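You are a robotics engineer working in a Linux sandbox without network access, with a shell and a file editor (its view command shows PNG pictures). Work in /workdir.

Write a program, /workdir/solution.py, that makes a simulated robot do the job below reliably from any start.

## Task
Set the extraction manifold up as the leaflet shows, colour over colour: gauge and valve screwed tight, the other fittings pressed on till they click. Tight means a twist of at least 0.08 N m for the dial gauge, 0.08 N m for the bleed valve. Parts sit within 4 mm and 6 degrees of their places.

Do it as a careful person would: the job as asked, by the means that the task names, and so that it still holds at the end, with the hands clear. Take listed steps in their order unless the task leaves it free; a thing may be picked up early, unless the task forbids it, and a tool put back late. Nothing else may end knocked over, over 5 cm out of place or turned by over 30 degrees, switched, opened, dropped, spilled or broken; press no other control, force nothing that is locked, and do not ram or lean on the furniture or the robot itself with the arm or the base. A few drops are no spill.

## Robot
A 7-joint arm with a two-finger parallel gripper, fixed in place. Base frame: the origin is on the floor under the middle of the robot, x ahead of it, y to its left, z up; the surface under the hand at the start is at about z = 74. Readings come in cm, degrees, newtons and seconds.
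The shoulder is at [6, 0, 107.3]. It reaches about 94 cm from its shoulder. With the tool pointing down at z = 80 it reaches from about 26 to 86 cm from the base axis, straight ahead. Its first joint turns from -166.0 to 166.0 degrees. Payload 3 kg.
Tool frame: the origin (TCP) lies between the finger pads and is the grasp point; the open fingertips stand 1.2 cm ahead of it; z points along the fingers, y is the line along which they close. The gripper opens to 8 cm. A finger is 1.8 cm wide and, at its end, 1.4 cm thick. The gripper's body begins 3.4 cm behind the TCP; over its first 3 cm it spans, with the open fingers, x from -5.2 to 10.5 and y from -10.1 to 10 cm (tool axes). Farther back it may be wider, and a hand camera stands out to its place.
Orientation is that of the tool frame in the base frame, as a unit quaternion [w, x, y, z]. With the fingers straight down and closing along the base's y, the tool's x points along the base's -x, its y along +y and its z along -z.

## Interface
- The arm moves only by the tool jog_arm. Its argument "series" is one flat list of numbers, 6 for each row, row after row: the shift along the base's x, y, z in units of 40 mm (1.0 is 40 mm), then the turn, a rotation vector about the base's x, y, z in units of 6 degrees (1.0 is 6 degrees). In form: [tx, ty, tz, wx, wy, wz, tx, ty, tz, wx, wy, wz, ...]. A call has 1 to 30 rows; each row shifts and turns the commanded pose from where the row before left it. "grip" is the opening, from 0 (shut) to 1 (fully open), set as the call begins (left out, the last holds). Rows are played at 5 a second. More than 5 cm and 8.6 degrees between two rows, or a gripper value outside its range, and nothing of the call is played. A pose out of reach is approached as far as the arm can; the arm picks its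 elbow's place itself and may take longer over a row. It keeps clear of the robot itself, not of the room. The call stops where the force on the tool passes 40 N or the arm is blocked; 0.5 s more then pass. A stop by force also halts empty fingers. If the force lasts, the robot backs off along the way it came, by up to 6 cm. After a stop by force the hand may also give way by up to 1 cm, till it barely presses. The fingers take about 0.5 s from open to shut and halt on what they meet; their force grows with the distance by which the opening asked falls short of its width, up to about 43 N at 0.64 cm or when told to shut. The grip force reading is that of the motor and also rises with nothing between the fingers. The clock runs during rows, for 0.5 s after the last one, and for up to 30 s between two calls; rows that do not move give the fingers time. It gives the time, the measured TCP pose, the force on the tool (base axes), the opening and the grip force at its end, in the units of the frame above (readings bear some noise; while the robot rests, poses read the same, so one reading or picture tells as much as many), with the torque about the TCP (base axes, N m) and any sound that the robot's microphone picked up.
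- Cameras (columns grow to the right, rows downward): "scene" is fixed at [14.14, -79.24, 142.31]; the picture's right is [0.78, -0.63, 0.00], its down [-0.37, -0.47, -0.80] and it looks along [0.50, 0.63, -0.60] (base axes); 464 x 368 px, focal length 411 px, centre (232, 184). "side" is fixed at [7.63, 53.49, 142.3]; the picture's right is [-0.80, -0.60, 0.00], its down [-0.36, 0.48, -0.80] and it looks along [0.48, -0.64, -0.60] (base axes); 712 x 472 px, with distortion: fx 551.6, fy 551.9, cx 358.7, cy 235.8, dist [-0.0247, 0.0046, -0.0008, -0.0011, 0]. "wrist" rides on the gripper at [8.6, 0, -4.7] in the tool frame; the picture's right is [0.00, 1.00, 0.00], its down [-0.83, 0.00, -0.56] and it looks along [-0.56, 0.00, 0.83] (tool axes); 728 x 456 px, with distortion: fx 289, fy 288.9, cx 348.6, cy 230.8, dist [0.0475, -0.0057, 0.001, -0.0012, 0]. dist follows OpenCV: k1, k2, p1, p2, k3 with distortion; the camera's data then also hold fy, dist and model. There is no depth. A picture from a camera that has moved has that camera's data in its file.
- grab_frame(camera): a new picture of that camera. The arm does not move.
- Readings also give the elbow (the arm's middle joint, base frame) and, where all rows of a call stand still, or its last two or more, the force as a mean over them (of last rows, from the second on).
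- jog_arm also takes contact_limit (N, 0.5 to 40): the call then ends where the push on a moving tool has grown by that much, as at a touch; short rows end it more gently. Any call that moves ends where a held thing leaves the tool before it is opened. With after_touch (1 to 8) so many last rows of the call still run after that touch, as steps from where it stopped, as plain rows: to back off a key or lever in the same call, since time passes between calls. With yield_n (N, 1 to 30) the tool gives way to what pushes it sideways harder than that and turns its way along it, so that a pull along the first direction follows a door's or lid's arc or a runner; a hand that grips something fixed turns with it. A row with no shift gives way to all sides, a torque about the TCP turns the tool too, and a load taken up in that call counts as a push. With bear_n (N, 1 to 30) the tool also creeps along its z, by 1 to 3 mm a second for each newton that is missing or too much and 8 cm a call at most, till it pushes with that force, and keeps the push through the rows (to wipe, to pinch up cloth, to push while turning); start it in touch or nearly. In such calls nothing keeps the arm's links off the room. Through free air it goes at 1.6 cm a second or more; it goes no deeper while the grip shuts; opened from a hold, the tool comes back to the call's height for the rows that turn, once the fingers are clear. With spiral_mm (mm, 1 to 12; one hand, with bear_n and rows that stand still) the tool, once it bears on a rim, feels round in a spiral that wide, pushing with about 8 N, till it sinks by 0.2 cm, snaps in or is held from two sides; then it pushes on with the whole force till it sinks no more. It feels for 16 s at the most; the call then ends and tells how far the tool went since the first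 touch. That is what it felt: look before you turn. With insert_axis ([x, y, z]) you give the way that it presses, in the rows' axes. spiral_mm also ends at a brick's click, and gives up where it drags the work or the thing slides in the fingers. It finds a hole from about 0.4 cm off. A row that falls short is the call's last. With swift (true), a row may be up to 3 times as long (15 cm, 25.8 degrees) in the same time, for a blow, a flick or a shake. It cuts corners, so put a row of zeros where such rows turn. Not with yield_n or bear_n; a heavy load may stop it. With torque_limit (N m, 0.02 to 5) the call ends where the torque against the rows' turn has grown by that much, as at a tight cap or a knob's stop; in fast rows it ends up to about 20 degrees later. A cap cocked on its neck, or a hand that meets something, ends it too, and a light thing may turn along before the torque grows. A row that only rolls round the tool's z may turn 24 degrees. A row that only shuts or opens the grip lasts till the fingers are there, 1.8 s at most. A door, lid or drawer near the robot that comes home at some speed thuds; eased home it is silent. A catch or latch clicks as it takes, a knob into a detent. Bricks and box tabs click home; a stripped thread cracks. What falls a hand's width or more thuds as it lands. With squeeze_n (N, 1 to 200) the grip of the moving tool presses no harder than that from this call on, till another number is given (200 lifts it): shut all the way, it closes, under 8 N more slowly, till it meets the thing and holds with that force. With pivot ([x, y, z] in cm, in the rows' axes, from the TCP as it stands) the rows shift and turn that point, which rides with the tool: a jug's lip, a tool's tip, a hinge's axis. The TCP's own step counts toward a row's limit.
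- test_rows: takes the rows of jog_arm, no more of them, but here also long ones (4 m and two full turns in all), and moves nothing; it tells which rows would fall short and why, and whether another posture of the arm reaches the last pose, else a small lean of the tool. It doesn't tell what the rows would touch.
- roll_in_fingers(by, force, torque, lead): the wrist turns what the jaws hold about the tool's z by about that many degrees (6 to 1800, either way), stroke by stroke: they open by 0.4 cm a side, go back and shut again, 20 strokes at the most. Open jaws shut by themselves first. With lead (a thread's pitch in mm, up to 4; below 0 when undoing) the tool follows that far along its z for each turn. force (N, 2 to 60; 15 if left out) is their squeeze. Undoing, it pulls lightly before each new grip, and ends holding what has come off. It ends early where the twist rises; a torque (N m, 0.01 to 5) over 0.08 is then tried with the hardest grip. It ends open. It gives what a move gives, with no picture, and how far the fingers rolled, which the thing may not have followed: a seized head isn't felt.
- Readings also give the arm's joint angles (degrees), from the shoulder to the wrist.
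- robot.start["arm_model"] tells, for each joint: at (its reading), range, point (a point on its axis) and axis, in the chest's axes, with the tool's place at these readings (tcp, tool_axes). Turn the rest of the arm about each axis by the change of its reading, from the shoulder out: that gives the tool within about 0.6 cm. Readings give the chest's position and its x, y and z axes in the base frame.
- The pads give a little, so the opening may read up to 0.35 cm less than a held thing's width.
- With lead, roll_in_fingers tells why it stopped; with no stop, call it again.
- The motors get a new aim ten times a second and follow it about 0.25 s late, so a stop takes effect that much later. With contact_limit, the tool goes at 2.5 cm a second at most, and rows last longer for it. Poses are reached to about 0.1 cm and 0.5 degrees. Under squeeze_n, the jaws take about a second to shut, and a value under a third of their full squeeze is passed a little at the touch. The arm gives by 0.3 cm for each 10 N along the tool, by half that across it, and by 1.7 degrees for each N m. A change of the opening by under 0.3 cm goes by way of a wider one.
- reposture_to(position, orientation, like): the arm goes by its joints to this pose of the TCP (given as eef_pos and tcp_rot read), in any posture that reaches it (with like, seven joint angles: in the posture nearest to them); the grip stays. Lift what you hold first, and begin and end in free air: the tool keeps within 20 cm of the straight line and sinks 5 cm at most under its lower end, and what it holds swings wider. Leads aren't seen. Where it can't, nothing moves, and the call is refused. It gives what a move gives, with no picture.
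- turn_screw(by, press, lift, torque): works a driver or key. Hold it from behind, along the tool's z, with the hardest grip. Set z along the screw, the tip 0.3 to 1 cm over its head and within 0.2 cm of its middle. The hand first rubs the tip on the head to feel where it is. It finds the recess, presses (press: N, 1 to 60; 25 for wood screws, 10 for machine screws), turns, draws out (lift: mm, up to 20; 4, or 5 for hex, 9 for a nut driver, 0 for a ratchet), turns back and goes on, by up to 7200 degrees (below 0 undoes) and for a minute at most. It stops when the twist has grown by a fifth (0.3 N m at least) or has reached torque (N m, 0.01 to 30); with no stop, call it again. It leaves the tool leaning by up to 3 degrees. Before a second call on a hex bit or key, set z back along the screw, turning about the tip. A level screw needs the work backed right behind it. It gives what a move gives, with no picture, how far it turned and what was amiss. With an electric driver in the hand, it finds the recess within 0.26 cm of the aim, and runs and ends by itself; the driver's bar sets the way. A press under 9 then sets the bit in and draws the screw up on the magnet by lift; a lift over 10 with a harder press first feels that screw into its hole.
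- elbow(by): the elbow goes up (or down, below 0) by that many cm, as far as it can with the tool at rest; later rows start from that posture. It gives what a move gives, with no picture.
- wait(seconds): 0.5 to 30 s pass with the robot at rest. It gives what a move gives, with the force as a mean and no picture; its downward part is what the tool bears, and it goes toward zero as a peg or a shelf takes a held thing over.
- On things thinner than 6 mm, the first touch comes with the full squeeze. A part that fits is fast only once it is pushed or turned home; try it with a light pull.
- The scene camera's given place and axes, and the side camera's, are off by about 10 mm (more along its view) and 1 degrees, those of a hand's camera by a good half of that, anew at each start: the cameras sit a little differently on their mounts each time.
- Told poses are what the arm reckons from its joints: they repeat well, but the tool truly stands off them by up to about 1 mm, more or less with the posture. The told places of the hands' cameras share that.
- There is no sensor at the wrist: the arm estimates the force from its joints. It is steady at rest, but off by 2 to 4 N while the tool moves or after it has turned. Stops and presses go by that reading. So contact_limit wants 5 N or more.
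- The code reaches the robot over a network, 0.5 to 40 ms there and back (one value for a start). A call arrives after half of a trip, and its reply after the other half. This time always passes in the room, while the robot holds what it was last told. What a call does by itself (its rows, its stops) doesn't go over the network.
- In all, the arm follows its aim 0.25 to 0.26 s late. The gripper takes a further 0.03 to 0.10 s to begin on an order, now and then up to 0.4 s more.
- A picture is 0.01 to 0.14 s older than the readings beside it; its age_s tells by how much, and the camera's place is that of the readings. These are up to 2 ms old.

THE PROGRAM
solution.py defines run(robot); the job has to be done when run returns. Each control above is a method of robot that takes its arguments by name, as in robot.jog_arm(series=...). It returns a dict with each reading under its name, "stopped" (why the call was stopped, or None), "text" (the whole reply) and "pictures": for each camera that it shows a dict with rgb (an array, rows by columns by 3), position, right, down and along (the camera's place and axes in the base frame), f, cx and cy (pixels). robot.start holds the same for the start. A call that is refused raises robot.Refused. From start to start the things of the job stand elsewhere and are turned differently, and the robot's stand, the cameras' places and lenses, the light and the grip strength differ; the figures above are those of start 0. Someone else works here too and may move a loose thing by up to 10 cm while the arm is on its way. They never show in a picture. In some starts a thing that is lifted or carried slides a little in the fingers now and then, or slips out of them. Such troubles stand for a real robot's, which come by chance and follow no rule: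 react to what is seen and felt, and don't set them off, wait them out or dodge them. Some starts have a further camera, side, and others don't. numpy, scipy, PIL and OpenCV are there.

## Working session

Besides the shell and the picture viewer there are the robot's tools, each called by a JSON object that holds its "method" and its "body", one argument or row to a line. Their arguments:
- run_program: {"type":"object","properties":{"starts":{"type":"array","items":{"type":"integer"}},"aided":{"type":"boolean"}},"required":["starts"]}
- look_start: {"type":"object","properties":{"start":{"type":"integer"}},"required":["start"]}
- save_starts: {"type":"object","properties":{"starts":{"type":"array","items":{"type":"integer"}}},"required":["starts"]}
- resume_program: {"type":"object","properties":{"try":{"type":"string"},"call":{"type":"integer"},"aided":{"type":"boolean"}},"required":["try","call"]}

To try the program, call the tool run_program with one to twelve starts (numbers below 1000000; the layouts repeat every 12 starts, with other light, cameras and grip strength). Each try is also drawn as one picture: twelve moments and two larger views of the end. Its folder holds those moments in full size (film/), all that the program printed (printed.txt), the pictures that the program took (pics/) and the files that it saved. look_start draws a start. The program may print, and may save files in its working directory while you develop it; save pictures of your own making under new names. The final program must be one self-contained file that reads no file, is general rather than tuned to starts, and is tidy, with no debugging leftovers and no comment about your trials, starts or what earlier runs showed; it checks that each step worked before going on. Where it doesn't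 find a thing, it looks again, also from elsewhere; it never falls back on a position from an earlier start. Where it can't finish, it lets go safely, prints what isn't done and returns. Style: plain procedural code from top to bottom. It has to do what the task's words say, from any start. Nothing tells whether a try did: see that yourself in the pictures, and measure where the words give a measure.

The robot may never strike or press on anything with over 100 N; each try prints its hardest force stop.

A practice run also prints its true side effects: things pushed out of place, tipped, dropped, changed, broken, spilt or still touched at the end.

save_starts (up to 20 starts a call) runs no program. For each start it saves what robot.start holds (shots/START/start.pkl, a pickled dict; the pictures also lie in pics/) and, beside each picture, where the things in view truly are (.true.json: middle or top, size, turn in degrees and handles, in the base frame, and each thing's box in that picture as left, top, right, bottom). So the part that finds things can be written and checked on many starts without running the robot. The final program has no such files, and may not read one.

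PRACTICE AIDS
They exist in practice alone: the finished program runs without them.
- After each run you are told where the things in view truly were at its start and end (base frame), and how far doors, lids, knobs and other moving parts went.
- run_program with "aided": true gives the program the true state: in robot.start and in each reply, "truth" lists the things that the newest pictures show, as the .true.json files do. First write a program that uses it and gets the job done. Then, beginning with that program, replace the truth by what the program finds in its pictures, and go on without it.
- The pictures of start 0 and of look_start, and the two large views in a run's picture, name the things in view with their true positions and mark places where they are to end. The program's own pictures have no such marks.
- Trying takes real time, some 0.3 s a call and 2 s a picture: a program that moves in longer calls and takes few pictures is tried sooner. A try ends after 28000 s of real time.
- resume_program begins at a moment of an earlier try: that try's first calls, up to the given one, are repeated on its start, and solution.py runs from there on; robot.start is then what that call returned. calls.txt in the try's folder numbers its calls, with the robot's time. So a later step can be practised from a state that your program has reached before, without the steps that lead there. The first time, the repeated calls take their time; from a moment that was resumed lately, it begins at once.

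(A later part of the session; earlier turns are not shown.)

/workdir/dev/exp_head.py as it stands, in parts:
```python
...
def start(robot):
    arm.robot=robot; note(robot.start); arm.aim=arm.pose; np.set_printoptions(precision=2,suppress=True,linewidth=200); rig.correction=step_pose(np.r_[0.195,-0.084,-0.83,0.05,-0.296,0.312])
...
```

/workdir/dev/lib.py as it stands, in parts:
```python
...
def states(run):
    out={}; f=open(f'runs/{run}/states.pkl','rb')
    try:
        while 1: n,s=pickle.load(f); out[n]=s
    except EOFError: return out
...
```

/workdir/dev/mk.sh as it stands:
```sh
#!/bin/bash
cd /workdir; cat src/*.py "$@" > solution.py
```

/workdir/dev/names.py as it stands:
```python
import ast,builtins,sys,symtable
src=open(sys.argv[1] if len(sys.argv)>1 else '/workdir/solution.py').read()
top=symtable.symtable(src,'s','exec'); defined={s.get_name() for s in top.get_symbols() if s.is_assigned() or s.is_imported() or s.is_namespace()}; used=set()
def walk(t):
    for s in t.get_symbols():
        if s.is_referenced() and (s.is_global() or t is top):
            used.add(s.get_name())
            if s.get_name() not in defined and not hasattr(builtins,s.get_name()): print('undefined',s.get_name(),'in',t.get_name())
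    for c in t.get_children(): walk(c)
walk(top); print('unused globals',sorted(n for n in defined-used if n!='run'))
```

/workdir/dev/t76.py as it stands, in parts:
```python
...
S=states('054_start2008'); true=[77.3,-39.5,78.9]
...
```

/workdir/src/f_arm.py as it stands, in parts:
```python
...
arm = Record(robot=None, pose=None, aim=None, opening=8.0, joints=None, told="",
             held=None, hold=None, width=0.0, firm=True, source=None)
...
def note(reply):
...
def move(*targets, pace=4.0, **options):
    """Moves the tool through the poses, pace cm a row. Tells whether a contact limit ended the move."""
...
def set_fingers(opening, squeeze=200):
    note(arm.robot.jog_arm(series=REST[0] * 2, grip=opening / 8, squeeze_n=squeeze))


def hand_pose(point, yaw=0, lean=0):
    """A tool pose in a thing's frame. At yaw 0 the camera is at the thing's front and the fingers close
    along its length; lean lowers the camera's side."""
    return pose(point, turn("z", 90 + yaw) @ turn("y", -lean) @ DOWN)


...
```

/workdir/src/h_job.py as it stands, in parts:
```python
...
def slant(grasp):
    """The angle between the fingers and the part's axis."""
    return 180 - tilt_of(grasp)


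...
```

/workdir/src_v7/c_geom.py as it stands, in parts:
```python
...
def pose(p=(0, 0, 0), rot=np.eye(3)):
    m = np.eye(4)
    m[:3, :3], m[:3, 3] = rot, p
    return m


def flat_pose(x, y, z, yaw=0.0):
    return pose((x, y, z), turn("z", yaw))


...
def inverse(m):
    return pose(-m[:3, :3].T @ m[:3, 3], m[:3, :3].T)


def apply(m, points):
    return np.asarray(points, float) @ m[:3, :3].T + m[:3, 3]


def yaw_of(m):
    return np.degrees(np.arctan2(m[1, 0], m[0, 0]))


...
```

```bash
cd /workdir && python3 - <<'E'
import pickle,glob
for f in sorted(glob.glob('shots/*/start.pkl'))[:14]:
    s=pickle.load(open(f,'rb')); print(f.split('/')[1],s['chest position'],s['eef_pos'],s['arm_model']['joints'][1]['point'] if 'joints' in s['arm_model'] else list(s['arm_model'])[:4])
E
dev/mk.sh; python3 dev/names.py; awk 'length>120' solution.py; tail -c 200 solution.py | od -c | tail -3; grep -n -B3 -A2 "^# -----" solution.py | head -70; grep -n "print(" solution.py; cp solution.py dev/solution_060.py; rm -rf src_v8; cp -r src src_v8
```

```text
0 [-0.01, 0.01, 107.32] [40.97, -0.84, 106.62] ['at', 'range', 'point', 'axis']
1 [0.01, 0.01, 107.28] [35.51, -19.64, 106.01] ['at', 'range', 'point', 'axis']
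10 [0.01, -0.01, 107.31] [43.84, -14.41, 106.02] ['at', 'range', 'point', 'axis']
11 [0.01, -0.02, 107.3] [43.99, 20.43, 107.13] ['at', 'range', 'point', 'axis']
12 [0.01, 0.01, 107.3] [49.23, 23.76, 109.3] ['at', 'range', 'point', 'axis']
13 [0.02, 0.01, 107.32] [43.13, -20.36, 106.94] ['at', 'range', 'point', 'axis']
14 [0.01, -0.01, 107.31] [43.54, 21.36, 103.86] ['at', 'range', 'point', 'axis']
15 [0.01, -0.0, 107.3] [40.01, -6.24, 106.46] ['at', 'range', 'point', 'axis']
16 [0.01, 0.01, 107.3] [39.92, -3.17, 110.38] ['at', 'range', 'point', 'axis']
17 [-0.01, 0.01, 107.31] [41.81, 25.41, 106.32] ['at', 'range', 'point', 'axis']
18 [-0.02, 0.01, 107.29] [46.32, -0.51, 102.77] ['at', 'range', 'point', 'axis']
19 [0.01, 0.0, 107.31] [40.29, 7.92, 110.68] ['at', 'range', 'point', 'axis']
2 [-0.01, -0.0, 107.3] [42.27, 7.55, 111.06] ['at', 'range', 'point', 'axis']
20 [0.0, -0.01, 107.29] [37.1, -13.16, 113.01] ['at', 'range', 'point', 'axis']
unused globals []
0000260   l   e   n   (   s   t   e   p   s   )       -       1   )   ]
0000300   ,       r   e   s   t   )  \n
0000310
13-from scipy.optimize import linear_sum_assignment
14-from scipy.spatial.transform import Rotation
15-
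16:# ---------------------------------------------------------------- what the things look like
17-
18-PAINT = dict(table=(92, 97, 100), white=(185, 185, 176), red=(160, 36, 32), yellow=(160, 130, 22),
--
98-            rod(0, 0, 6.14, 6.8, 1.5, "white"), rod(0, 0, 6.8, 7.0, 2.1, "white")]
99-
100-
101:# ---------------------------------------------------------------- poses and cameras
102-
103-DOWN = np.diag([-1.0, 1.0, -1.0])
--
213-    return rays / np.linalg.norm(rays, axis=1, keepdims=True)
214-
215-
216:# ---------------------------------------------------------------- fitting outlines to pictures
217-
218-def make_thing(name, solids, where=None, slack=None):
--
428-    return min((telling[good].sum(0) + spare * good.mean()) / (telling.sum(0) + spare)) * min(1, good.sum() / 15)
429-
430-
431:# ---------------------------------------------------------------- searching a picture for a thing
432-
433-CELL = 0.4
--
526-    return found
527-
528-
529:# ---------------------------------------------------------------- moving the arm
530-
531-SHOULDER = np.array([6.0, 0.0, 107.3])
--
713-        arm.aim = arm.pose
714-
715-
716:# ---------------------------------------------------------------- finding things
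717-
718-ON_BENCH = (1, 1, 0.1, 0.15, 0.15, 4)
--
914-        raise Trouble(f"not found: {', '.join(missing)}")
915-
916-
917:# ---------------------------------------------------------------- finding a part that has fallen
918-
919-ASTRAY = (0.15, 0.15, 0.15, 3, 3, 3)
--
1225-    raise Trouble(f"the {part.name} is nowhere to be seen")
1226-
1227-
1228:# ---------------------------------------------------------------- the steps of the leaflet
1229-
1230-def add(name, solids, marks=(), base=None, slot=(0, 0, 0)):
--
1310-    return steps
1311-
1312-
1313:# ---------------------------------------------------------------- choosing a grasp
1314-
1315-ALL_ROUND = sorted(range(-165, 181, 15), key=abs)
--
1446-    return max([best] + makeshift_grasps(step), key=lambda grasp: merit_of(step, grasp))
1447-
1448-
1449:# ---------------------------------------------------------------- picking a part up
1450-
1451-HOVER = 4.5
--
1820:            print(f"Trouble: {trouble}.")
1845:        print(f"The hand may not be clear: {trouble}.")
1859:        print(f"Stopped: {trouble}. Not done: {', '.join(step.part.name for step in steps[done:])}.")
```

{"method": "run_program", "body": {
  "starts": [4008,4009,4010,4011,4012,4013,4014,4015,4016,4017,4018,4019]
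}}

```text
start 4008: the program ran to its end; ended at 866 s after 459 calls; force stops 0; side effects: none; picture: runs/060_start4008/film.png
truly, at the start (base frame, cm): manifold tank middle [61.6, -10.0, 79.7], turned -110.0 degrees; collection rack middle [69.9, 18.8, 78.9], turned -88.0 degrees; tank gasket middle [56.4, 15.0, 74.5], turned -99.0 degrees; manifold lid middle [70.5, -36.2, 77.0], turned -108.0 degrees; red banded tube middle [85.6, 14.4, 78.9], turned -101.0 degrees; yellow banded tube middle [87.2, 23.1, 78.9], turned -101.0 degrees; green banded tube middle [84.8, 10.1, 78.9], turned -101.0 degrees; blue banded tube middle [86.4, 18.8, 78.9], turned -101.0 degrees; dial gauge middle [55.3, -33.6, 77.1], turned -113.0 degrees; bleed valve middle [52.3, -40.8, 76.9], turned -113.0 degrees; hose nipple middle [50.6, -44.8, 77.4], turned -113.0 degrees; port stopper middle [43.9, -46.8, 76.5], turned -113.0 degrees; port stopper middle [48.9, -48.9, 76.5], turned -113.0 degrees; red stopcock middle [48.6, -34.5, 77.2], turned -113.0 degrees; yellow stopcock middle [45.2, -42.6, 77.2], turned -113.0 degrees; green stopcock middle [50.3, -30.4, 77.2], turned -113.0 degrees
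truly, at the end (base frame, cm): manifold tank middle [61.6, -10.0, 79.7], turned -110.0 degrees; collection rack middle [61.7, -9.9, 79.9], turned -110.0 degrees; tank gasket middle [61.7, -10.0, 85.3], turned -110.0 degrees; manifold lid middle [61.7, -10.1, 86.3], turned -110.0 degrees; red banded tube middle [61.3, -4.8, 79.7], turned -110.0 degrees; yellow banded tube middle [60.3, -7.6, 79.7], turned -109.0 degrees; green banded tube middle [59.3, -10.7, 79.7], turned -92.0 degrees; blue banded tube middle [58.1, -13.7, 79.7], turned -110.0 degrees; dial gauge middle [66.8, -4.3, 89.0], turned -101.0 degrees; bleed valve middle [63.2, -14.3, 88.8], turned -101.0 degrees; hose nipple middle [61.5, -19.0, 89.3], turned -110.0 degrees; port stopper middle [62.5, -1.9, 88.4], turned 131.0 degrees; port stopper middle [57.1, -17.0, 88.4], turned -20.0 degrees; red stopcock middle [61.0, -4.8, 89.1], turned -110.0 degrees; yellow stopcock middle [60.0, -7.8, 89.1], turned -109.0 degrees; green stopcock middle [58.9, -10.8, 89.1], turned -110.0 degrees

start 4009: the program ran to its end; ended at 858 s after 459 calls; force stops 0; side effects: none; picture: runs/060_start4009/film.png
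truly, at the start (base frame, cm): manifold tank middle [54.4, -11.4, 79.7], turned -95.0 degrees; collection rack middle [69.3, 13.5, 78.9], turned -90.0 degrees; tank gasket middle [47.6, 17.5, 74.5], turned -102.0 degrees; manifold lid middle [69.1, -39.2, 77.0], turned -96.0 degrees; red banded tube middle [85.1, 14.2, 78.9], turned -95.0 degrees; yellow banded tube middle [85.9, 22.9, 78.9], turned -95.0 degrees; green banded tube middle [84.7, 9.8, 78.9], turned -95.0 degrees; blue banded tube middle [85.5, 18.5, 78.9], turned -95.0 degrees; dial gauge middle [57.9, -30.2, 77.1], turned -101.0 degrees; bleed valve middle [56.5, -37.8, 76.9], turned -101.0 degrees; hose nipple middle [55.6, -42.1, 77.4], turned -101.0 degrees; port stopper middle [49.5, -45.4, 76.5], turned -101.0 degrees; port stopper middle [54.8, -46.5, 76.5], turned -101.0 degrees; red stopcock middle [51.6, -32.4, 77.2], turned -101.0 degrees; yellow stopcock middle [49.9, -41.0, 77.2], turned -101.0 degrees; green stopcock middle [52.4, -28.1, 77.2], turned -101.0 degrees
truly, at the end (base frame, cm): manifold tank middle [54.4, -11.4, 79.7], turned -95.0 degrees; collection rack middle [54.5, -11.3, 79.9], turned -95.0 degrees; tank gasket middle [54.4, -11.4, 85.3], turned -95.0 degrees; manifold lid middle [54.4, -11.5, 86.3], turned -96.0 degrees; red banded tube middle [53.0, -6.4, 79.7], turned -94.0 degrees; yellow banded tube middle [52.7, -9.5, 79.7], turned -96.0 degrees; green banded tube middle [52.5, -12.6, 79.7], turned -96.0 degrees; blue banded tube middle [52.1, -15.8, 79.7], turned -98.0 degrees; dial gauge middle [57.9, -4.6, 89.0], turned -177.0 degrees; bleed valve middle [56.8, -15.2, 88.8], turned -88.0 degrees; hose nipple middle [56.3, -20.1, 89.3], turned -96.0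 degrees; port stopper middle [53.2, -3.3, 88.4], turned 174.0 degrees; port stopper middle [51.6, -19.3, 88.4], turned -96.0 degrees; red stopcock middle [52.5, -6.5, 89.1], turned -96.0 degrees; yellow stopcock middle [52.1, -9.7, 89.1], turned -96.0 degrees; green stopcock middle [51.8, -12.8, 89.1], turned -96.0 degrees

start 4010: the program ran to its end; ended at 866 s after 457 calls; force stops 0; side effects: none; picture: runs/060_start4010/film.png
truly, at the start (base frame, cm): manifold tank middle [59.5, -10.9, 79.7], turned -74.0 degrees; collection rack middle [69.1, 14.8, 78.9], turned -90.0 degrees; tank gasket middle [55.0, 19.0, 74.5], turned -102.0 degrees; manifold lid middle [70.9, -38.9, 77.0], turned -94.0 degrees; red banded tube middle [83.9, 11.1, 78.9], turned -84.0 degrees; yellow banded tube middle [83.0, 19.9, 78.9], turned -84.0 degrees; green banded tube middle [84.3, 6.7, 78.9], turned -84.0 degrees; blue banded tube middle [83.4, 15.5, 78.9], turned -84.0 degrees; dial gauge middle [49.2, -28.7, 77.1], turned -71.0 degrees; bleed valve middle [51.7, -36.1, 76.9], turned -71.0 degrees; hose nipple middle [53.1, -40.2, 77.4], turned -71.0 degrees; port stopper middle [49.4, -46.1, 76.5], turned -71.0 degrees; port stopper middle [54.5, -44.4, 76.5], turned -71.0 degrees; red stopcock middle [44.8, -33.8, 77.2], turned -71.0 degrees; yellow stopcock middle [47.6, -42.1, 77.2], turned -71.0 degrees; green stopcock middle [43.4, -29.6, 77.2], turned -71.0 degrees
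truly, at the end (base frame, cm): manifold tank middle [59.5, -10.9, 79.7], turned -74.0 degrees; collection rack middle [59.6, -10.7, 79.9], turned -74.0 degrees; tank gasket middle [59.5, -10.9, 85.3], turned -74.0 degrees; manifold lid middle [59.5, -10.9, 86.3], turned -74.0 degrees; red banded tube middle [56.4, -6.7, 79.7], turned -74.0 degrees; yellow banded tube middle [57.3, -9.8, 79.7], turned -74.0 degrees; green banded tube middle [58.1, -12.8, 79.7], turned -20.0 degrees; blue banded tube middle [59.0, -15.9, 79.7], turned -74.0 degrees; dial gauge middle [60.2, -3.2, 89.0], turned -66.0 degrees; bleed valve middle [63.2, -13.4, 88.8], turned -63.0 degrees; hose nipple middle [64.6, -18.2, 89.3], turned -74.0 degrees; port stopper middle [55.4, -3.8, 88.4], turned -164.0 degrees; port stopper middle [59.8, -19.1, 88.4], turned 16.0 degrees; red stopcock middle [55.9, -7.0, 89.1], turned -74.0 degrees; yellow stopcock middle [56.8, -10.0, 89.1], turned -74.0 degrees; green stopcock middle [57.7, -13.1, 89.1], turned -74.0 degrees

start 4011: the program ran to its end; ended at 871 s after 456 calls; force stops 0; side effects: none; picture: runs/060_start4011/film.png
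truly, at the start (base frame, cm): manifold tank middle [59.6, -10.2, 79.7], turned -94.0 degrees; collection rack middle [68.4, 15.3, 78.9], turned -88.0 degrees; tank gasket middle [43.1, 10.3, 74.5], turned -94.0 degrees; manifold lid middle [67.9, -38.8, 77.0], turned -114.0 degrees; red banded tube middle [86.0, 16.8, 78.9], turned -71.0 degrees; yellow banded tube middle [83.1, 25.1, 78.9], turned -71.0 degrees; green banded tube middle [87.5, 12.7, 78.9], turned -71.0 degrees; blue banded tube middle [84.5, 21.0, 78.9], turned -71.0 degrees; dial gauge middle [52.6, -28.2, 77.1], turned -102.0 degrees; bleed valve middle [50.9, -35.8, 76.9], turned -102.0 degrees; hose nipple middle [50.0, -40.1, 77.4], turned -102.0 degrees; port stopper middle [43.8, -43.3, 76.5], turned -102.0 degrees; port stopper middle [49.0, -44.4, 76.5], turned -102.0 degrees; red stopcock middle [46.2, -30.3, 77.2], turned -102.0 degrees; yellow stopcock middle [44.3, -38.9, 77.2], turned -102.0 degrees; green stopcock middle [47.1, -26.0, 77.2], turned -102.0 degrees
truly, at the end (base frame, cm): manifold tank middle [59.7, -10.2, 79.7], turned -94.0 degrees; collection rack middle [59.8, -10.1, 79.9], turned -94.0 degrees; tank gasket middle [59.7, -10.2, 85.3], turned -94.0 degrees; manifold lid middle [59.7, -10.3, 86.3], turned -94.0 degrees; red banded tube middle [58.2, -5.2, 79.7], turned -94.0 degrees; yellow banded tube middle [58.0, -8.4, 79.7], turned -94.0 degrees; green banded tube middle [57.6, -11.5, 79.7], turned -95.0 degrees; blue banded tube middle [57.5, -14.8, 79.7], turned -94.0 degrees; dial gauge middle [63.1, -3.3, 89.0], turned -177.0 degrees; bleed valve middle [62.3, -13.9, 88.8], turned -86.0 degrees; hose nipple middle [61.9, -18.9, 89.3], turned -94.0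 degrees; port stopper middle [58.3, -2.2, 88.4], turned 176.0 degrees; port stopper middle [57.2, -18.1, 88.4], turned -94.0 degrees; red stopcock middle [57.7, -5.3, 89.1], turned -94.0 degrees; yellow stopcock middle [57.4, -8.5, 89.1], turned -94.0 degrees; green stopcock middle [57.2, -11.7, 89.1], turned -94.0 degrees

start 4012: the program ran to its end; ended at 861 s after 460 calls; force stops 0; side effects: none; picture: runs/060_start4012/film.png
truly, at the start (base frame, cm): manifold tank middle [56.8, -9.4, 79.7], turned -70.0 degrees; collection rack middle [68.5, 17.8, 78.9], turned -93.0 degrees; tank gasket middle [52.9, 16.8, 74.5], turned -73.0 degrees; manifold lid middle [69.6, -37.5, 77.0], turned -117.0 degrees; red banded tube middle [86.1, 16.2, 78.9], turned -77.0 degrees; yellow banded tube middle [84.1, 24.8, 78.9], turned -77.0 degrees; green banded tube middle [87.1, 11.9, 78.9], turned -77.0 degrees; blue banded tube middle [85.1, 20.5, 78.9], turned -77.0 degrees; dial gauge middle [54.9, -29.9, 77.1], turned -103.0 degrees; bleed valve middle [53.1, -37.5, 76.9], turned -103.0 degrees; hose nipple middle [52.1, -41.8, 77.4], turned -103.0 degrees; port stopper middle [45.8, -44.8, 76.5], turned -103.0 degrees; port stopper middle [51.1, -46.1, 76.5], turned -103.0 degrees; red stopcock middle [48.5, -31.9, 77.2], turned -103.0 degrees; yellow stopcock middle [46.4, -40.5, 77.2], turned -103.0 degrees; green stopcock middle [49.5, -27.6, 77.2], turned -103.0 degrees
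truly, at the end (base frame, cm): manifold tank middle [56.8, -9.5, 79.7], turned -70.0 degrees; collection rack middle [56.8, -9.5, 79.9], turned -70.0 degrees; tank gasket middle [56.8, -9.4, 85.3], turned -70.0 degrees; manifold lid middle [56.7, -9.6, 86.3], turned -70.0 degrees; red banded tube middle [53.4, -5.7, 79.7], turned -71.0 degrees; yellow banded tube middle [54.3, -8.7, 79.7], turned -70.0 degrees; green banded tube middle [55.5, -11.6, 79.7], turned -71.0 degrees; blue banded tube middle [56.6, -14.7, 79.7], turned -71.0 degrees; dial gauge middle [57.0, -1.8, 89.0], turned -154.0 degrees; bleed valve middle [60.5, -11.8, 88.8], turned -64.0 degrees; hose nipple middle [62.2, -16.5, 89.3], turned -71.0 degrees; port stopper middle [52.2, -2.7, 88.4], turned -160.0 degrees; port stopper middle [57.5, -17.8, 88.4], turned -71.0 degrees; red stopcock middle [52.9, -5.9, 89.1], turned -70.0 degrees; yellow stopcock middle [53.9, -8.9, 89.1], turned -70.0 degrees; green stopcock middle [55.0, -11.9, 89.1], turned -70.0 degrees

start 4013: the program ran to its end; ended at 882 s after 470 calls; force stops 0; side effects: none; picture: runs/060_start4013/film.png
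truly, at the start (base frame, cm): manifold tank middle [58.2, -11.5, 79.7], turned -109.0 degrees; collection rack middle [69.1, 16.1, 78.9], turned -100.0 degrees; tank gasket middle [44.4, 15.9, 74.5], turned -84.0 degrees; manifold lid middle [71.4, -38.6, 77.0], turned -92.0 degrees; red banded tube middle [86.0, 13.3, 78.9], turned -77.0 degrees; yellow banded tube middle [84.0, 21.9, 78.9], turned -77.0 degrees; green banded tube middle [87.0, 9.0, 78.9], turned -77.0 degrees; blue banded tube middle [85.0, 17.6, 78.9], turned -77.0 degrees; dial gauge middle [58.3, -31.2, 77.1], turned -111.0 degrees; bleed valve middle [55.5, -38.5, 76.9], turned -111.0 degrees; hose nipple middle [53.9, -42.6, 77.4], turned -111.0 degrees; port stopper middle [47.3, -44.7, 76.5], turned -111.0 degrees; port stopper middle [52.3, -46.7, 76.5], turned -111.0 degrees; red stopcock middle [51.7, -32.2, 77.2], turned -111.0 degrees; yellow stopcock middle [48.5, -40.4, 77.2], turned -111.0 degrees; green stopcock middle [53.3, -28.2, 77.2], turned -111.0 degrees
truly, at the end (base frame, cm): manifold tank middle [58.2, -11.5, 79.7], turned -109.0 degrees; collection rack middle [58.3, -11.4, 79.9], turned -109.0 degrees; tank gasket middle [58.2, -11.4, 85.3], turned -109.0 degrees; manifold lid middle [58.3, -11.4, 86.3], turned -109.0 degrees; red banded tube middle [58.0, -6.3, 79.7], turned -109.0 degrees; yellow banded tube middle [57.0, -9.2, 79.7], turned -109.0 degrees; green banded tube middle [56.0, -12.2, 79.7], turned -96.0 degrees; blue banded tube middle [54.9, -15.2, 79.7], turned -109.0 degrees; dial gauge middle [63.3, -5.5, 89.0], turned 169.0 degrees; bleed valve middle [59.8, -15.5, 88.8], turned -101.0 degrees; hose nipple middle [58.2, -20.3, 89.3], turned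 -109.0 degrees; port stopper middle [59.0, -3.2, 88.4], turned 161.0 degrees; port stopper middle [53.8, -18.3, 88.4], turned -135.0 degrees; red stopcock middle [57.6, -6.1, 89.1], turned -109.0 degrees; yellow stopcock middle [56.5, -9.1, 89.1], turned -109.0 degrees; green stopcock middle [55.5, -12.1, 89.1], turned -109.0 degrees
Trouble: the fingers closed to 0.0 cm, which is not the gasket.

start 4014: the program ran to its end; ended at 880 s after 459 calls; force stops 0; side effects: none; picture: runs/060_start4014/film.png
truly, at the start (base frame, cm): manifold tank middle [56.7, -11.1, 79.7], turned -62.0 degrees; collection rack middle [67.9, 16.5, 78.9], turned -90.0 degrees; tank gasket middle [50.4, 18.9, 74.5], turned -90.0 degrees; manifold lid middle [74.3, -34.6, 77.0], turned -89.0 degrees; red banded tube middle [85.2, 16.8, 78.9], turned -80.0 degrees; yellow banded tube middle [83.7, 25.5, 78.9], turned -80.0 degrees; green banded tube middle [86.0, 12.5, 78.9], turned -80.0 degrees; blue banded tube middle [84.5, 21.1, 78.9], turned -80.0 degrees; dial gauge middle [59.4, -32.6, 77.1], turned -89.0 degrees; bleed valve middle [59.6, -40.4, 76.9], turned -89.0 degrees; hose nipple middle [59.7, -44.8, 77.4], turned -89.0 degrees; port stopper middle [54.3, -49.3, 76.5], turned -89.0 degrees; port stopper middle [59.7, -49.2, 76.5], turned -89.0 degrees; red stopcock middle [53.7, -36.1, 77.2], turned -89.0 degrees; yellow stopcock middle [53.8, -44.9, 77.2], turned -89.0 degrees; green stopcock middle [53.6, -31.7, 77.2], turned -89.0 degrees
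truly, at the end (base frame, cm): manifold tank middle [56.7, -11.1, 79.7], turned -62.0 degrees; collection rack middle [56.8, -11.1, 79.9], turned -61.0 degrees; tank gasket middle [56.7, -11.1, 85.3], turned -62.0 degrees; manifold lid middle [56.8, -11.2, 86.3], turned -62.0 degrees; red banded tube middle [52.8, -8.0, 79.7], turned -44.0 degrees; yellow banded tube middle [54.3, -10.8, 79.7], turned -61.0 degrees; green banded tube middle [55.9, -13.4, 79.7], turned -19.0 degrees; blue banded tube middle [57.4, -16.4, 79.7], turned -77.0 degrees; dial gauge middle [55.9, -3.5, 89.0], turned -146.0 degrees; bleed valve middle [60.8, -12.9, 88.8], turned -55.0 degrees; hose nipple middle [63.2, -17.3, 89.3], turned -62.0 degrees; port stopper middle [51.2, -5.1, 88.4], turned -152.0 degrees; port stopper middle [58.7, -19.2, 88.4], turned -62.0 degrees; red stopcock middle [52.4, -8.1, 89.1], turned -62.0 degrees; yellow stopcock middle [53.9, -10.9, 89.1], turned -62.0 degrees; green stopcock middle [55.4, -13.7, 89.1], turned -62.0 degrees

start 4015: the program ran to its end; ended at 880 s after 458 calls; force stops 0; side effects: none; picture: runs/060_start4015/film.png
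truly, at the start (base frame, cm): manifold tank middle [55.8, -10.0, 79.7], turned -110.0 degrees; collection rack middle [69.5, 16.3, 78.9], turned -82.0 degrees; tank gasket middle [56.7, 14.4, 74.5], turned -92.0 degrees; manifold lid middle [71.9, -28.9, 77.0], turned -92.0 degrees; red banded tube middle [85.0, 15.0, 78.9], turned -97.0 degrees; yellow banded tube middle [86.1, 23.8, 78.9], turned -97.0 degrees; green banded tube middle [84.5, 10.7, 78.9], turned -97.0 degrees; blue banded tube middle [85.6, 19.4, 78.9], turned -97.0 degrees; dial gauge middle [54.5, -31.8, 77.1], turned -88.0 degrees; bleed valve middle [54.7, -39.6, 76.9], turned -88.0 degrees; hose nipple middle [54.9, -44.0, 77.4], turned -88.0 degrees; port stopper middle [49.6, -48.6, 76.5], turned -88.0 degrees; port stopper middle [55.0, -48.4, 76.5], turned -88.0 degrees; red stopcock middle [48.8, -35.4, 77.2], turned -88.0 degrees; yellow stopcock middle [49.0, -44.2, 77.2], turned -88.0 degrees; green stopcock middle [48.6, -31.0, 77.2], turned -88.0 degrees
truly, at the end (base frame, cm): manifold tank middle [55.9, -10.1, 79.7], turned -110.0 degrees; collection rack middle [56.0, -10.0, 79.9], turned -110.0 degrees; tank gasket middle [55.9, -10.1, 85.3], turned -110.0 degrees; manifold lid middle [55.8, -10.1, 86.3], turned -110.0 degrees; red banded tube middle [55.7, -4.8, 79.7], turned -92.0 degrees; yellow banded tube middle [54.7, -7.8, 79.7], turned -110.0 degrees; green banded tube middle [53.7, -10.7, 79.7], turned -66.0 degrees; blue banded tube middle [52.5, -13.8, 79.7], turned -110.0 degrees; dial gauge middle [60.9, -4.3, 89.0], turned 167.0 degrees; bleed valve middle [57.3, -14.3, 88.8], turned -102.0 degrees; hose nipple middle [55.6, -19.0, 89.3], turned -110.0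 degrees; port stopper middle [56.7, -1.9, 88.4], turned 160.0 degrees; port stopper middle [51.2, -17.0, 88.4], turned -110.0 degrees; red stopcock middle [55.2, -4.8, 89.1], turned -110.0 degrees; yellow stopcock middle [54.1, -7.8, 89.1], turned -110.0 degrees; green stopcock middle [53.0, -10.8, 89.1], turned -110.0 degrees

start 4016: the program ran to its end; ended at 1017 s after 540 calls; force stops 0; side effects: none; picture: runs/060_start4016/film.png
truly, at the start (base frame, cm): manifold tank middle [61.6, -9.9, 79.7], turned -63.0 degrees; collection rack middle [68.3, 14.1, 78.9], turned -86.0 degrees; tank gasket middle [55.0, 18.2, 74.5], turned -85.0 degrees; manifold lid middle [64.9, -38.8, 77.0], turned -92.0 degrees; red banded tube middle [86.8, 12.7, 78.9], turned -78.0 degrees; yellow banded tube middle [84.9, 21.3, 78.9], turned -78.0 degrees; green banded tube middle [87.7, 8.4, 78.9], turned -78.0 degrees; blue banded tube middle [85.8, 17.0, 78.9], turned -78.0 degrees; dial gauge middle [49.4, -27.2, 77.1], turned -81.0 degrees; bleed valve middle [50.5, -34.9, 76.9], turned -81.0 degrees; hose nipple middle [51.2, -39.3, 77.4], turned -81.0 degrees; port stopper middle [46.5, -44.4, 76.5], turned -81.0 degrees; port stopper middle [51.8, -43.6, 76.5], turned -81.0 degrees; red stopcock middle [44.1, -31.4, 77.2], turned -81.0 degrees; yellow stopcock middle [45.4, -40.1, 77.2], turned -81.0 degrees; green stopcock middle [43.5, -27.1, 77.2], turned -81.0 degrees
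truly, at the end (base frame, cm): manifold tank middle [61.6, -9.9, 79.7], turned -63.0 degrees; collection rack middle [61.7, -9.8, 79.9], turned -63.0 degrees; tank gasket middle [61.6, -10.0, 85.3], turned -63.0 degrees; manifold lid middle [61.7, -10.0, 86.3], turned -63.0 degrees; red banded tube middle [57.7, -6.5, 79.7], turned -63.0 degrees; yellow banded tube middle [59.2, -9.2, 79.7], turned -63.0 degrees; green banded tube middle [60.6, -12.0, 79.7], turned -63.0 degrees; blue banded tube middle [62.1, -14.9, 79.7], turned -63.0 degrees; dial gauge middle [60.9, -2.3, 89.0], turned -59.0 degrees; bleed valve middle [65.7, -11.7, 88.8], turned 42.0 degrees; hose nipple middle [68.0, -16.2, 89.3], turned -63.0 degrees; port stopper middle [56.2, -3.8, 88.4], turned -153.0 degrees; port stopper middle [63.5, -18.0, 88.4], turned -63.0 degrees; red stopcock middle [57.3, -6.8, 89.1], turned -63.0 degrees; yellow stopcock middle [58.8, -9.7, 89.1], turned -63.0 degrees; green stopcock middle [60.2, -12.5, 89.1], turned -63.0 degrees
Trouble: the gasket is not seen in its place.
Trouble: the valve slipped out of the fingers.

start 4017: the program ran to its end; ended at 672 s after 274 calls; force stops 0; side effects: none; picture: runs/060_start4017/film.png
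truly, at the start (base frame, cm): manifold tank middle [55.7, -9.8, 79.7], turned -94.0 degrees; collection rack middle [69.9, 9.8, 78.9], turned -90.0 degrees; tank gasket middle [55.3, 15.7, 74.5], turned -88.0 degrees; manifold lid middle [64.8, -39.4, 77.0], turned -86.0 degrees; red banded tube middle [84.1, 15.5, 78.9], turned -88.0 degrees; yellow banded tube middle [83.8, 24.3, 78.9], turned -88.0 degrees; green banded tube middle [84.3, 11.1, 78.9], turned -88.0 degrees; blue banded tube middle [84.0, 19.9, 78.9], turned -88.0 degrees; dial gauge middle [53.6, -27.7, 77.1], turned -108.0 degrees; bleed valve middle [51.1, -35.1, 76.9], turned -108.0 degrees; hose nipple middle [49.8, -39.3, 77.4], turned -108.0 degrees; port stopper middle [43.3, -41.8, 76.5], turned -108.0 degrees; port stopper middle [48.4, -43.5, 76.5], turned -108.0 degrees; red stopcock middle [47.0, -29.1, 77.2], turned -108.0 degrees; yellow stopcock middle [44.2, -37.5, 77.2], turned -108.0 degrees; green stopcock middle [48.4, -25.0, 77.2], turned -108.0 degrees
truly, at the end (base frame, cm): manifold tank middle [55.7, -9.8, 79.7], turned -94.0 degrees; collection rack middle [55.8, -9.7, 79.9], turned -94.0 degrees; tank gasket middle [55.7, -9.8, 85.3], turned -94.0 degrees; manifold lid middle [55.7, -9.7, 86.3], turned -94.0 degrees; red banded tube middle [54.2, -4.8, 79.7], turned -96.0 degrees; yellow banded tube middle [53.9, -8.0, 79.7], turned -94.0 degrees; green banded tube middle [53.8, -11.0, 79.7], turned -95.0 degrees; blue banded tube middle [53.5, -14.2, 79.7], turned -94.0 degrees; dial gauge middle [58.9, -2.7, 89.0], turned -176.0 degrees; bleed valve middle [58.2, -13.3, 88.8], turned -95.0 degrees; hose nipple middle [57.4, -22.6, 74.7], turned -148.0 degrees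; port stopper middle [43.3, -41.8, 76.5], turned -108.0 degrees; port stopper middle [48.4, -43.5, 76.5], turned -108.0 degrees; red stopcock middle [47.0, -29.1, 77.2], turned -108.0 degrees; yellow stopcock middle [44.2, -37.5, 77.2], turned -108.0 degrees; green stopcock middle [48.4, -25.0, 77.2], turned -108.0 degrees
Trouble: the gasket slipped out of the fingers.
Trouble: the arm was stopped in row 2: the held thing left the tool; the commanded pose is now the measured one.
Trouble: the nipple slipped out of the fingers.
Trouble: the hand met something on its way.
Trouble: the hand met something on its way.
Trouble: the hand met something on its way.
Trouble: the hand met something on its way.
Trouble: the hand met something on its way.
Trouble: the hand met something on its way.
Trouble: the hand met something on its way.
Trouble: the hand met something on its way.
Trouble: the hand met something on its way.
Trouble: the hand met something on its way.
Trouble: the hand met something on its way.
Stopped: the nipple could not be put in its place. Not done: nipple, left stopper, right stopper, red stopcock, yellow stopcock, green stopcock, blue stopcock, red cartridge, yellow cartridge, green cartridge, blue cartridge.

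start 4018: the program ran to its end; ended at 851 s after 456 calls; force stops 0; side effects: none; picture: runs/060_start4018/film.png
truly, at the start (base frame, cm): manifold tank middle [61.6, -9.6, 79.7], turned -100.0 degrees; collection rack middle [69.9, 13.5, 78.9], turned -91.0 degrees; tank gasket middle [53.9, 15.4, 74.5], turned -92.0 degrees; manifold lid middle [70.2, -35.1, 77.0], turned -85.0 degrees; red banded tube middle [85.3, 12.7, 78.9], turned -118.0 degrees; yellow banded tube middle [89.5, 20.4, 78.9], turned -118.0 degrees; green banded tube middle [83.3, 8.8, 78.9], turned -118.0 degrees; blue banded tube middle [87.4, 16.5, 78.9], turned -118.0 degrees; dial gauge middle [43.5, -16.0, 77.1], turned -68.0 degrees; bleed valve middle [46.5, -23.2, 76.9], turned -68.0 degrees; hose nipple middle [48.2, -27.3, 77.4], turned -68.0 degrees; port stopper middle [44.9, -33.4, 76.5], turned -68.0 degrees; port stopper middle [49.9, -31.3, 76.5], turned -68.0 degrees; red stopcock middle [39.4, -21.4, 77.2], turned -68.0 degrees; yellow stopcock middle [42.8, -29.5, 77.2], turned -68.0 degrees; green stopcock middle [37.8, -17.3, 77.2], turned -68.0 degrees
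truly, at the end (base frame, cm): manifold tank middle [61.6, -9.6, 79.7], turned -100.0 degrees; collection rack middle [61.8, -9.5, 79.9], turned -100.0 degrees; tank gasket middle [61.6, -9.6, 85.3], turned -100.0 degrees; manifold lid middle [61.7, -9.7, 86.3], turned -100.0 degrees; red banded tube middle [60.5, -4.5, 79.7], turned -100.0 degrees; yellow banded tube middle [60.1, -7.6, 79.7], turned -140.0 degrees; green banded tube middle [59.5, -10.7, 79.7], turned -100.0 degrees; blue banded tube middle [59.1, -13.8, 79.7], turned -117.0 degrees; dial gauge middle [65.7, -3.1, 89.0], turned -91.0 degrees; bleed valve middle [63.9, -13.5, 88.8], turned -91.0 degrees; hose nipple middle [63.1, -18.5, 89.3], turned -100.0 degrees; port stopper middle [61.1, -1.5, 88.4], turned 171.0 degrees; port stopper middle [58.4, -17.3, 88.4], turned -10.0 degrees; red stopcock middle [60.1, -4.6, 89.1], turned -100.0 degrees; yellow stopcock middle [59.6, -7.7, 89.1], turned -99.0 degrees; green stopcock middle [59.0, -10.9, 89.1], turned -99.0 degrees

start 4019: the program ran to its end; ended at 861 s after 455 calls; force stops 0; side effects: none; picture: runs/060_start4019/film.png
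truly, at the start (base frame, cm): manifold tank middle [62.4, -9.1, 79.7], turned -111.0 degrees; collection rack middle [71.7, 16.8, 78.9], turned -94.0 degrees; tank gasket middle [57.6, 15.9, 74.5], turned -86.0 degrees; manifold lid middle [62.3, -40.3, 77.0], turned -98.0 degrees; red banded tube middle [87.8, 15.3, 78.9], turned -80.0 degrees; yellow banded tube middle [86.3, 24.0, 78.9], turned -80.0 degrees; green banded tube middle [88.6, 11.0, 78.9], turned -80.0 degrees; blue banded tube middle [87.0, 19.6, 78.9], turned -80.0 degrees; dial gauge middle [48.0, -25.0, 77.1], turned -97.0 degrees; bleed valve middle [47.1, -32.7, 76.9], turned -97.0 degrees; hose nipple middle [46.5, -37.1, 77.4], turned -97.0 degrees; port stopper middle [40.7, -40.8, 76.5], turned -97.0 degrees; port stopper middle [46.0, -41.5, 76.5], turned -97.0 degrees; red stopcock middle [41.8, -27.7, 77.2], turned -97.0 degrees; yellow stopcock middle [40.8, -36.4, 77.2], turned -97.0 degrees; green stopcock middle [42.3, -23.3, 77.2], turned -97.0 degrees
truly, at the end (base frame, cm): manifold tank middle [62.4, -9.1, 79.7], turned -111.0 degrees; collection rack middle [62.6, -9.2, 79.9], turned -111.0 degrees; tank gasket middle [62.5, -9.1, 85.3], turned -111.0 degrees; manifold lid middle [62.5, -9.3, 86.3], turned -111.0 degrees; red banded tube middle [62.5, -4.1, 79.7], turned -111.0 degrees; yellow banded tube middle [61.3, -7.0, 79.7], turned -112.0 degrees; green banded tube middle [60.2, -9.9, 79.7], turned -111.0 degrees; blue banded tube middle [59.0, -12.9, 79.7], turned -111.0 degrees; dial gauge middle [67.7, -3.6, 89.0], turned 165.0 degrees; bleed valve middle [63.9, -13.4, 88.8], turned -103.0 degrees; hose nipple middle [62.1, -18.1, 89.3], turned -112.0 degrees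; port stopper middle [63.5, -1.1, 88.4], turned 159.0 degrees; port stopper middle [57.7, -16.0, 88.4], turned -111.0 degrees; red stopcock middle [62.0, -3.9, 89.1], turned -111.0 degrees; yellow stopcock middle [60.8, -6.9, 89.1], turned -111.0 degrees; green stopcock middle [59.7, -9.9, 89.1], turned -111.0 degrees
```

View /workdir/runs/060_start4017/film.png

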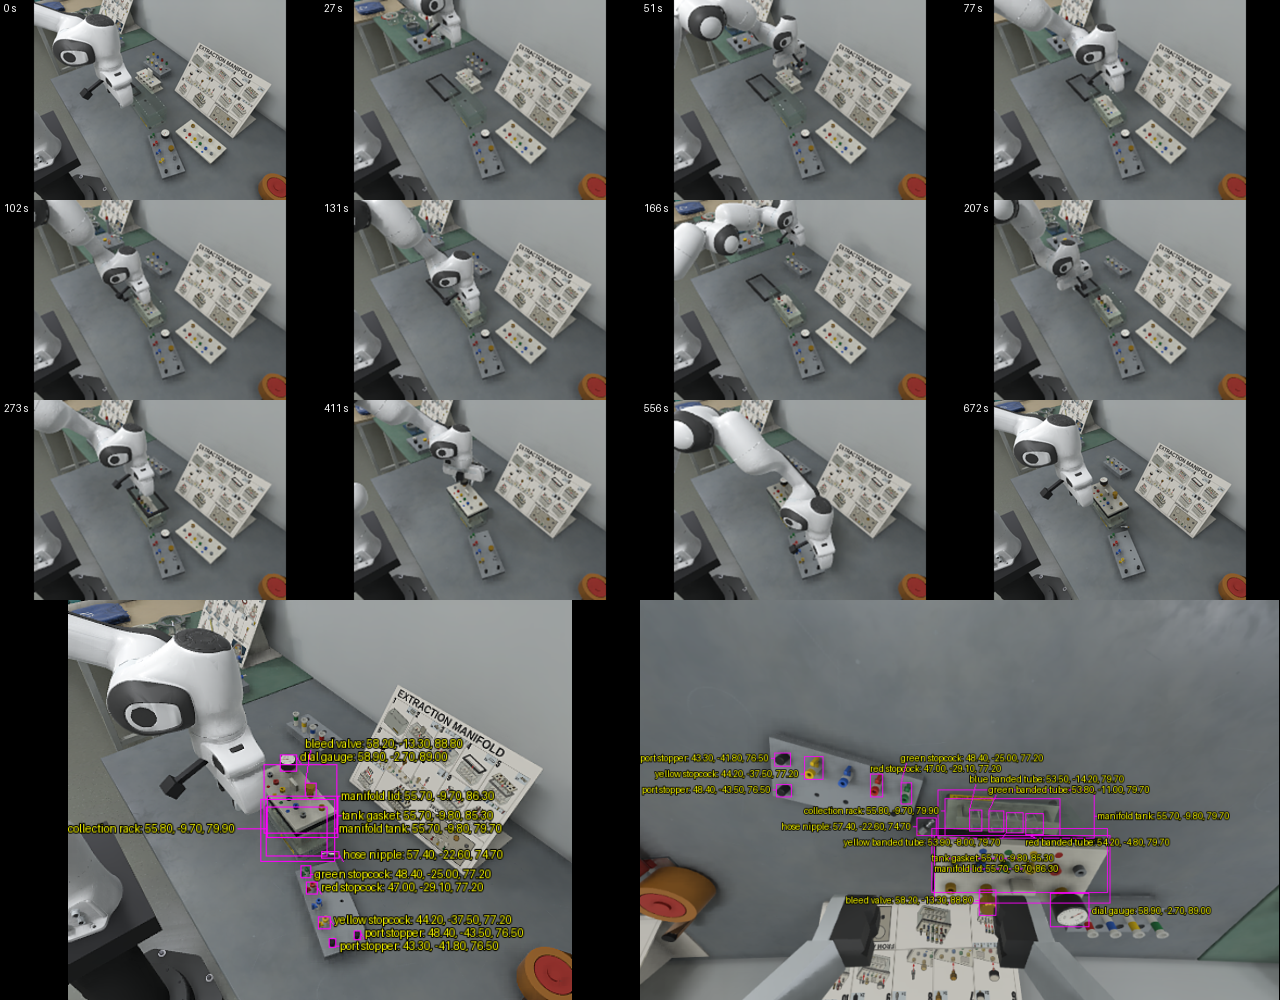

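```bash
cd /workdir && for r in runs/0[2-6]*; do if [ -f $r/printed.txt ] && ! grep -q "_Dropper\|resume_state\|def drop_at\|deliberate" $r/solution.py 2>/dev/null; then n=$(basename $r); if [ ${n:0:3} -ge 22 ]; then s=$(grep -o "the [a-z ]* slipped" $r/printed.txt | sed 's/the //; s/ slipped//' | tr '\n' ','); e=$(grep -o "^Stopped: [^.]*" $r/printed.txt); echo "$n|$s|$e"; fi; fi; done > /tmp/slips.txt; wc -l < /tmp/slips.txt; grep -v "||$" /tmp/slips.txt
```

```text
117
022_start13|right stopper,|
022_start14|rack,|
022_start19|green stopcock,|
022_start21|gauge,|
028_start36|lid,|
028_start37|gauge,|
028_start43|gasket,|Stopped: the gasket could not be put in its place
028_start45||Stopped: the rack could not be put in its place
034_start53|gasket,|
034_start54|gasket,|
034_start57|gauge,|
035_start63|right stopper,|
035_start70|lid,|
042_start1076|yellow stopcock,yellow stopcock,yellow stopcock,|Stopped: the green stopcock could not be put in its place
042_start1077|lid,valve,|Stopped: the valve could not be put in its place
049_start2011|rack,|
054_start2008|lid,|Stopped: the lid could not be put in its place
060_start4016|valve,|
060_start4017|gasket,nipple,|Stopped: the nipple could not be put in its place
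```

```bash
cd /workdir && cat > dev/x.py <<'E'

def run(robot):
    arm.robot=robot; note(robot.start); arm.aim=arm.pose
    def tank():
        t=[t for t in robot.grab_frame(camera='scene')['truth'] if 'manifold tank' in t['name']][0]
        return flat_pose(t['centre'][0],t['centre'][1],74,t['yaw'])
    T=tank(); print(T[:3,3],yaw_of(T))
    set_fingers(3)
    def go(p): move(p,pace=2.5)
    # the -x side against the front wall
    go(T@hand_pose((0,-14,28)))
    for lean,z in ((0,7.5),(0,7),(0,6),(0,5),(0,3),(0,1.8),(10,1.8),(18,2.2),(25,3.5)):
        go(T@hand_pose((0,-12,z+3),0,lean)); go(T@hand_pose((0,-12,z),0,lean))
        s=move(T@hand_pose((0,-5.6,z),0,lean),pace=0.2,contact_limit=5)
        r=robot.wait(seconds=0.5); p=inverse(T)@arm.pose
        print('wall lean',lean,'z',round(p[2,3],2),'dist',round(-p[1,3]-5.25,2),s,r['contact_force'],r['moment'])
        go(T@hand_pose((0,-12,z),0,lean))
    print(tank()[:3,3])
    # the bench
    for lean,x,yaw in ((25,47,0),(35,47,0),(45,47,0),(-40,40,0),(-50,40,0)):
        p=lambda z: flat_pose(x,-8,74,-90)@hand_pose((0,0,z),yaw,lean)
        go(p(14)); 
        s=move(p(8),pace=1,contact_limit=6) or move(p(0),pace=0.2,contact_limit=6)
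        r=robot.wait(seconds=0.5); print('bench lean',lean,round(slant(arm.pose),1),'z',round(arm.pose[2,3]-74,2),s,r['contact_force'],r['moment'])
        go(p(14))
E
dev/mk.sh dev/x.py
```

```text
(no output)
```

{"method": "run_program", "body": {
  "starts": [0],
  "aided": true
}}

```text
start 0: the program ran to its end; ended at 163 s after 80 calls; force stops 0; side effects: none; picture: runs/061_start0/film.png
truly, at the start (base frame, cm): manifold tank middle [61.6, -10.0, 79.7], turned -110.0 degrees; collection rack middle [69.9, 18.8, 78.9], turned -88.0 degrees; tank gasket middle [56.4, 15.0, 74.5], turned -99.0 degrees; manifold lid middle [70.5, -36.2, 77.0], turned -108.0 degrees; red banded tube middle [85.6, 14.4, 78.9], turned -101.0 degrees; yellow banded tube middle [87.2, 23.1, 78.9], turned -101.0 degrees; green banded tube middle [84.8, 10.1, 78.9], turned -101.0 degrees; blue banded tube middle [86.4, 18.8, 78.9], turned -101.0 degrees; dial gauge middle [55.3, -33.6, 77.1], turned -113.0 degrees; bleed valve middle [52.3, -40.8, 76.9], turned -113.0 degrees; hose nipple middle [50.6, -44.8, 77.4], turned -113.0 degrees; port stopper middle [43.9, -46.8, 76.5], turned -113.0 degrees; port stopper middle [48.9, -48.9, 76.5], turned -113.0 degrees; red stopcock middle [48.6, -34.5, 77.2], turned -113.0 degrees; yellow stopcock middle [45.2, -42.6, 77.2], turned -113.0 degrees; green stopcock middle [50.3, -30.4, 77.2], turned -113.0 degrees
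truly, at the end (base frame, cm): manifold tank middle [61.6, -10.0, 79.7], turned -110.0 degrees; collection rack middle [69.9, 18.8, 78.9], turned -88.0 degrees; tank gasket middle [56.4, 15.0, 74.5], turned -99.0 degrees; manifold lid middle [70.5, -36.2, 77.0], turned -108.0 degrees; red banded tube middle [85.6, 14.4, 78.9], turned -101.0 degrees; yellow banded tube middle [87.2, 23.1, 78.9], turned -101.0 degrees; green banded tube middle [84.8, 10.1, 78.9], turned -101.0 degrees; blue banded tube middle [86.4, 18.8, 78.9], turned -101.0 degrees; dial gauge middle [55.3, -33.6, 77.1], turned -113.0 degrees; bleed valve middle [52.3, -40.8, 76.9], turned -113.0 degrees; hose nipple middle [50.6, -44.8, 77.4], turned -113.0 degrees; port stopper middle [43.9, -46.8, 76.5], turned -113.0 degrees; port stopper middle [48.9, -48.9, 76.5], turned -113.0 degrees; red stopcock middle [48.6, -34.5, 77.2], turned -113.0 degrees; yellow stopcock middle [45.2, -42.6, 77.2], turned -113.0 degrees; green stopcock middle [50.3, -30.4, 77.2], turned -113.0 degrees
[ 61.6 -10.   74. ] -109.99999999999999
wall lean 0 z 7.46 dist 1.76 True [-2.3, 0.6, -1.0] [-0.17, -0.32, -0.12]
wall lean 0 z 7.04 dist 1.76 True [-0.3, 0.5, 0.3] [-0.1, -0.04, 0.12]
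wall lean 0 z 6.03 dist 5.13 True [-0.7, 0.1, 0.3] [0.05, -0.09, 0.01]
wall lean 0 z 4.95 dist 5.16 True [-1.8, 0.4, 0.6] [-0.13, -0.14, 0.01]
wall lean 0 z 3.01 dist 5.17 True [-1.8, 1.5, 1.5] [-0.21, -0.32, -0.04]
wall lean 0 z 1.8 dist 5.17 True [-0.1, 1.6, 0.4] [-0.22, 0.09, -0.03]
wall lean 10 z 1.77 dist 4.27 True [-1.3, -0.3, -0.6] [0.04, -0.13, -0.02]
wall lean 18 z 2.22 dist 3.56 True [0.0, -0.9, -1.6] [0.08, -0.18, 0.07]
wall lean 25 z 3.47 dist 2.76 True [0.5, -0.1, 0.0] [-0.15, -0.22, -0.05]
[ 61.6 -10.   74. ]
bench lean 25 24.4 z 1.52 False [0.3, 2.3, 3.7] [-0.3, 0.11, -0.1]
bench lean 35 29.8 z 4.68 False [-0.2, -0.5, 0.3] [0.06, -0.05, 0.03]
bench lean 45 34.2 z 7.59 False [-0.3, -0.4, -0.3] [0.18, 0.04, -0.02]
bench lean -40 40.1 z 1.53 True [0.1, 0.5, -0.7] [-0.01, 0.09, 0.03]
bench lean -50 49.5 z 3.91 True [0.1, -0.1, 0.7] [-0.11, -0.08, -0.21]
```

```bash
cd /workdir && cat > /tmp/t2.py <<'E'
exec(open('/workdir/dev/lib.py').read())
import os,re; os.chdir('/workdir')
rows=[]
for d in sorted(glob.glob('runs/0[2-5]*')):
    run=os.path.basename(d)
    if not os.path.exists(d+'/states.pkl'): continue
    try: S=states(run)
    except Exception as e: continue
    log=open(d+'/log.txt').read()
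    for m in re.finditer(r'\[(\d+)\|\d+\]\s+! \w+ (.*?) the .* slipped',log):
        n,name=int(m[1]),m[2]
        if name in('rack','lid','gasket') or 'cartridge' in name: continue
        later=[k for k in S if k>n][:6]; key='stopper' if 'stopper' in name else name
        tank=next((S[k]['things']['tank'][0] for k in later),None)
        for k in later[1:]:
            ts=[t for t in S[k]['truth'].get(key,[]) if t['tilt']>20 or t['centre'][2]<76.2]
            if ts:
                t=ts[0]; p=apply(inverse(tank),t['centre']); dx,dy=abs(p[0])-10.5,abs(p[1])-5.25
                dist=np.hypot(max(dx,0),max(dy,0))
                rows.append((run,name,round(dist,1),p.round(1),'SKIP '+name in log or f'{name} could not' in log)); break
print(len(rows))
for r in sorted(rows,key=lambda r:r[2]):
    if r[2]<8: print(*r)
print(np.histogram([r[2] for r in rows],[0,0.01,2,3,4,6,10,20,100])[0])
E
python3 /tmp/t2.py
```

```text
14
024_start12 valve 0.0 [ 3.   3.6 14.4] False
[ 1  0  0  0  0  0  3 10]
```

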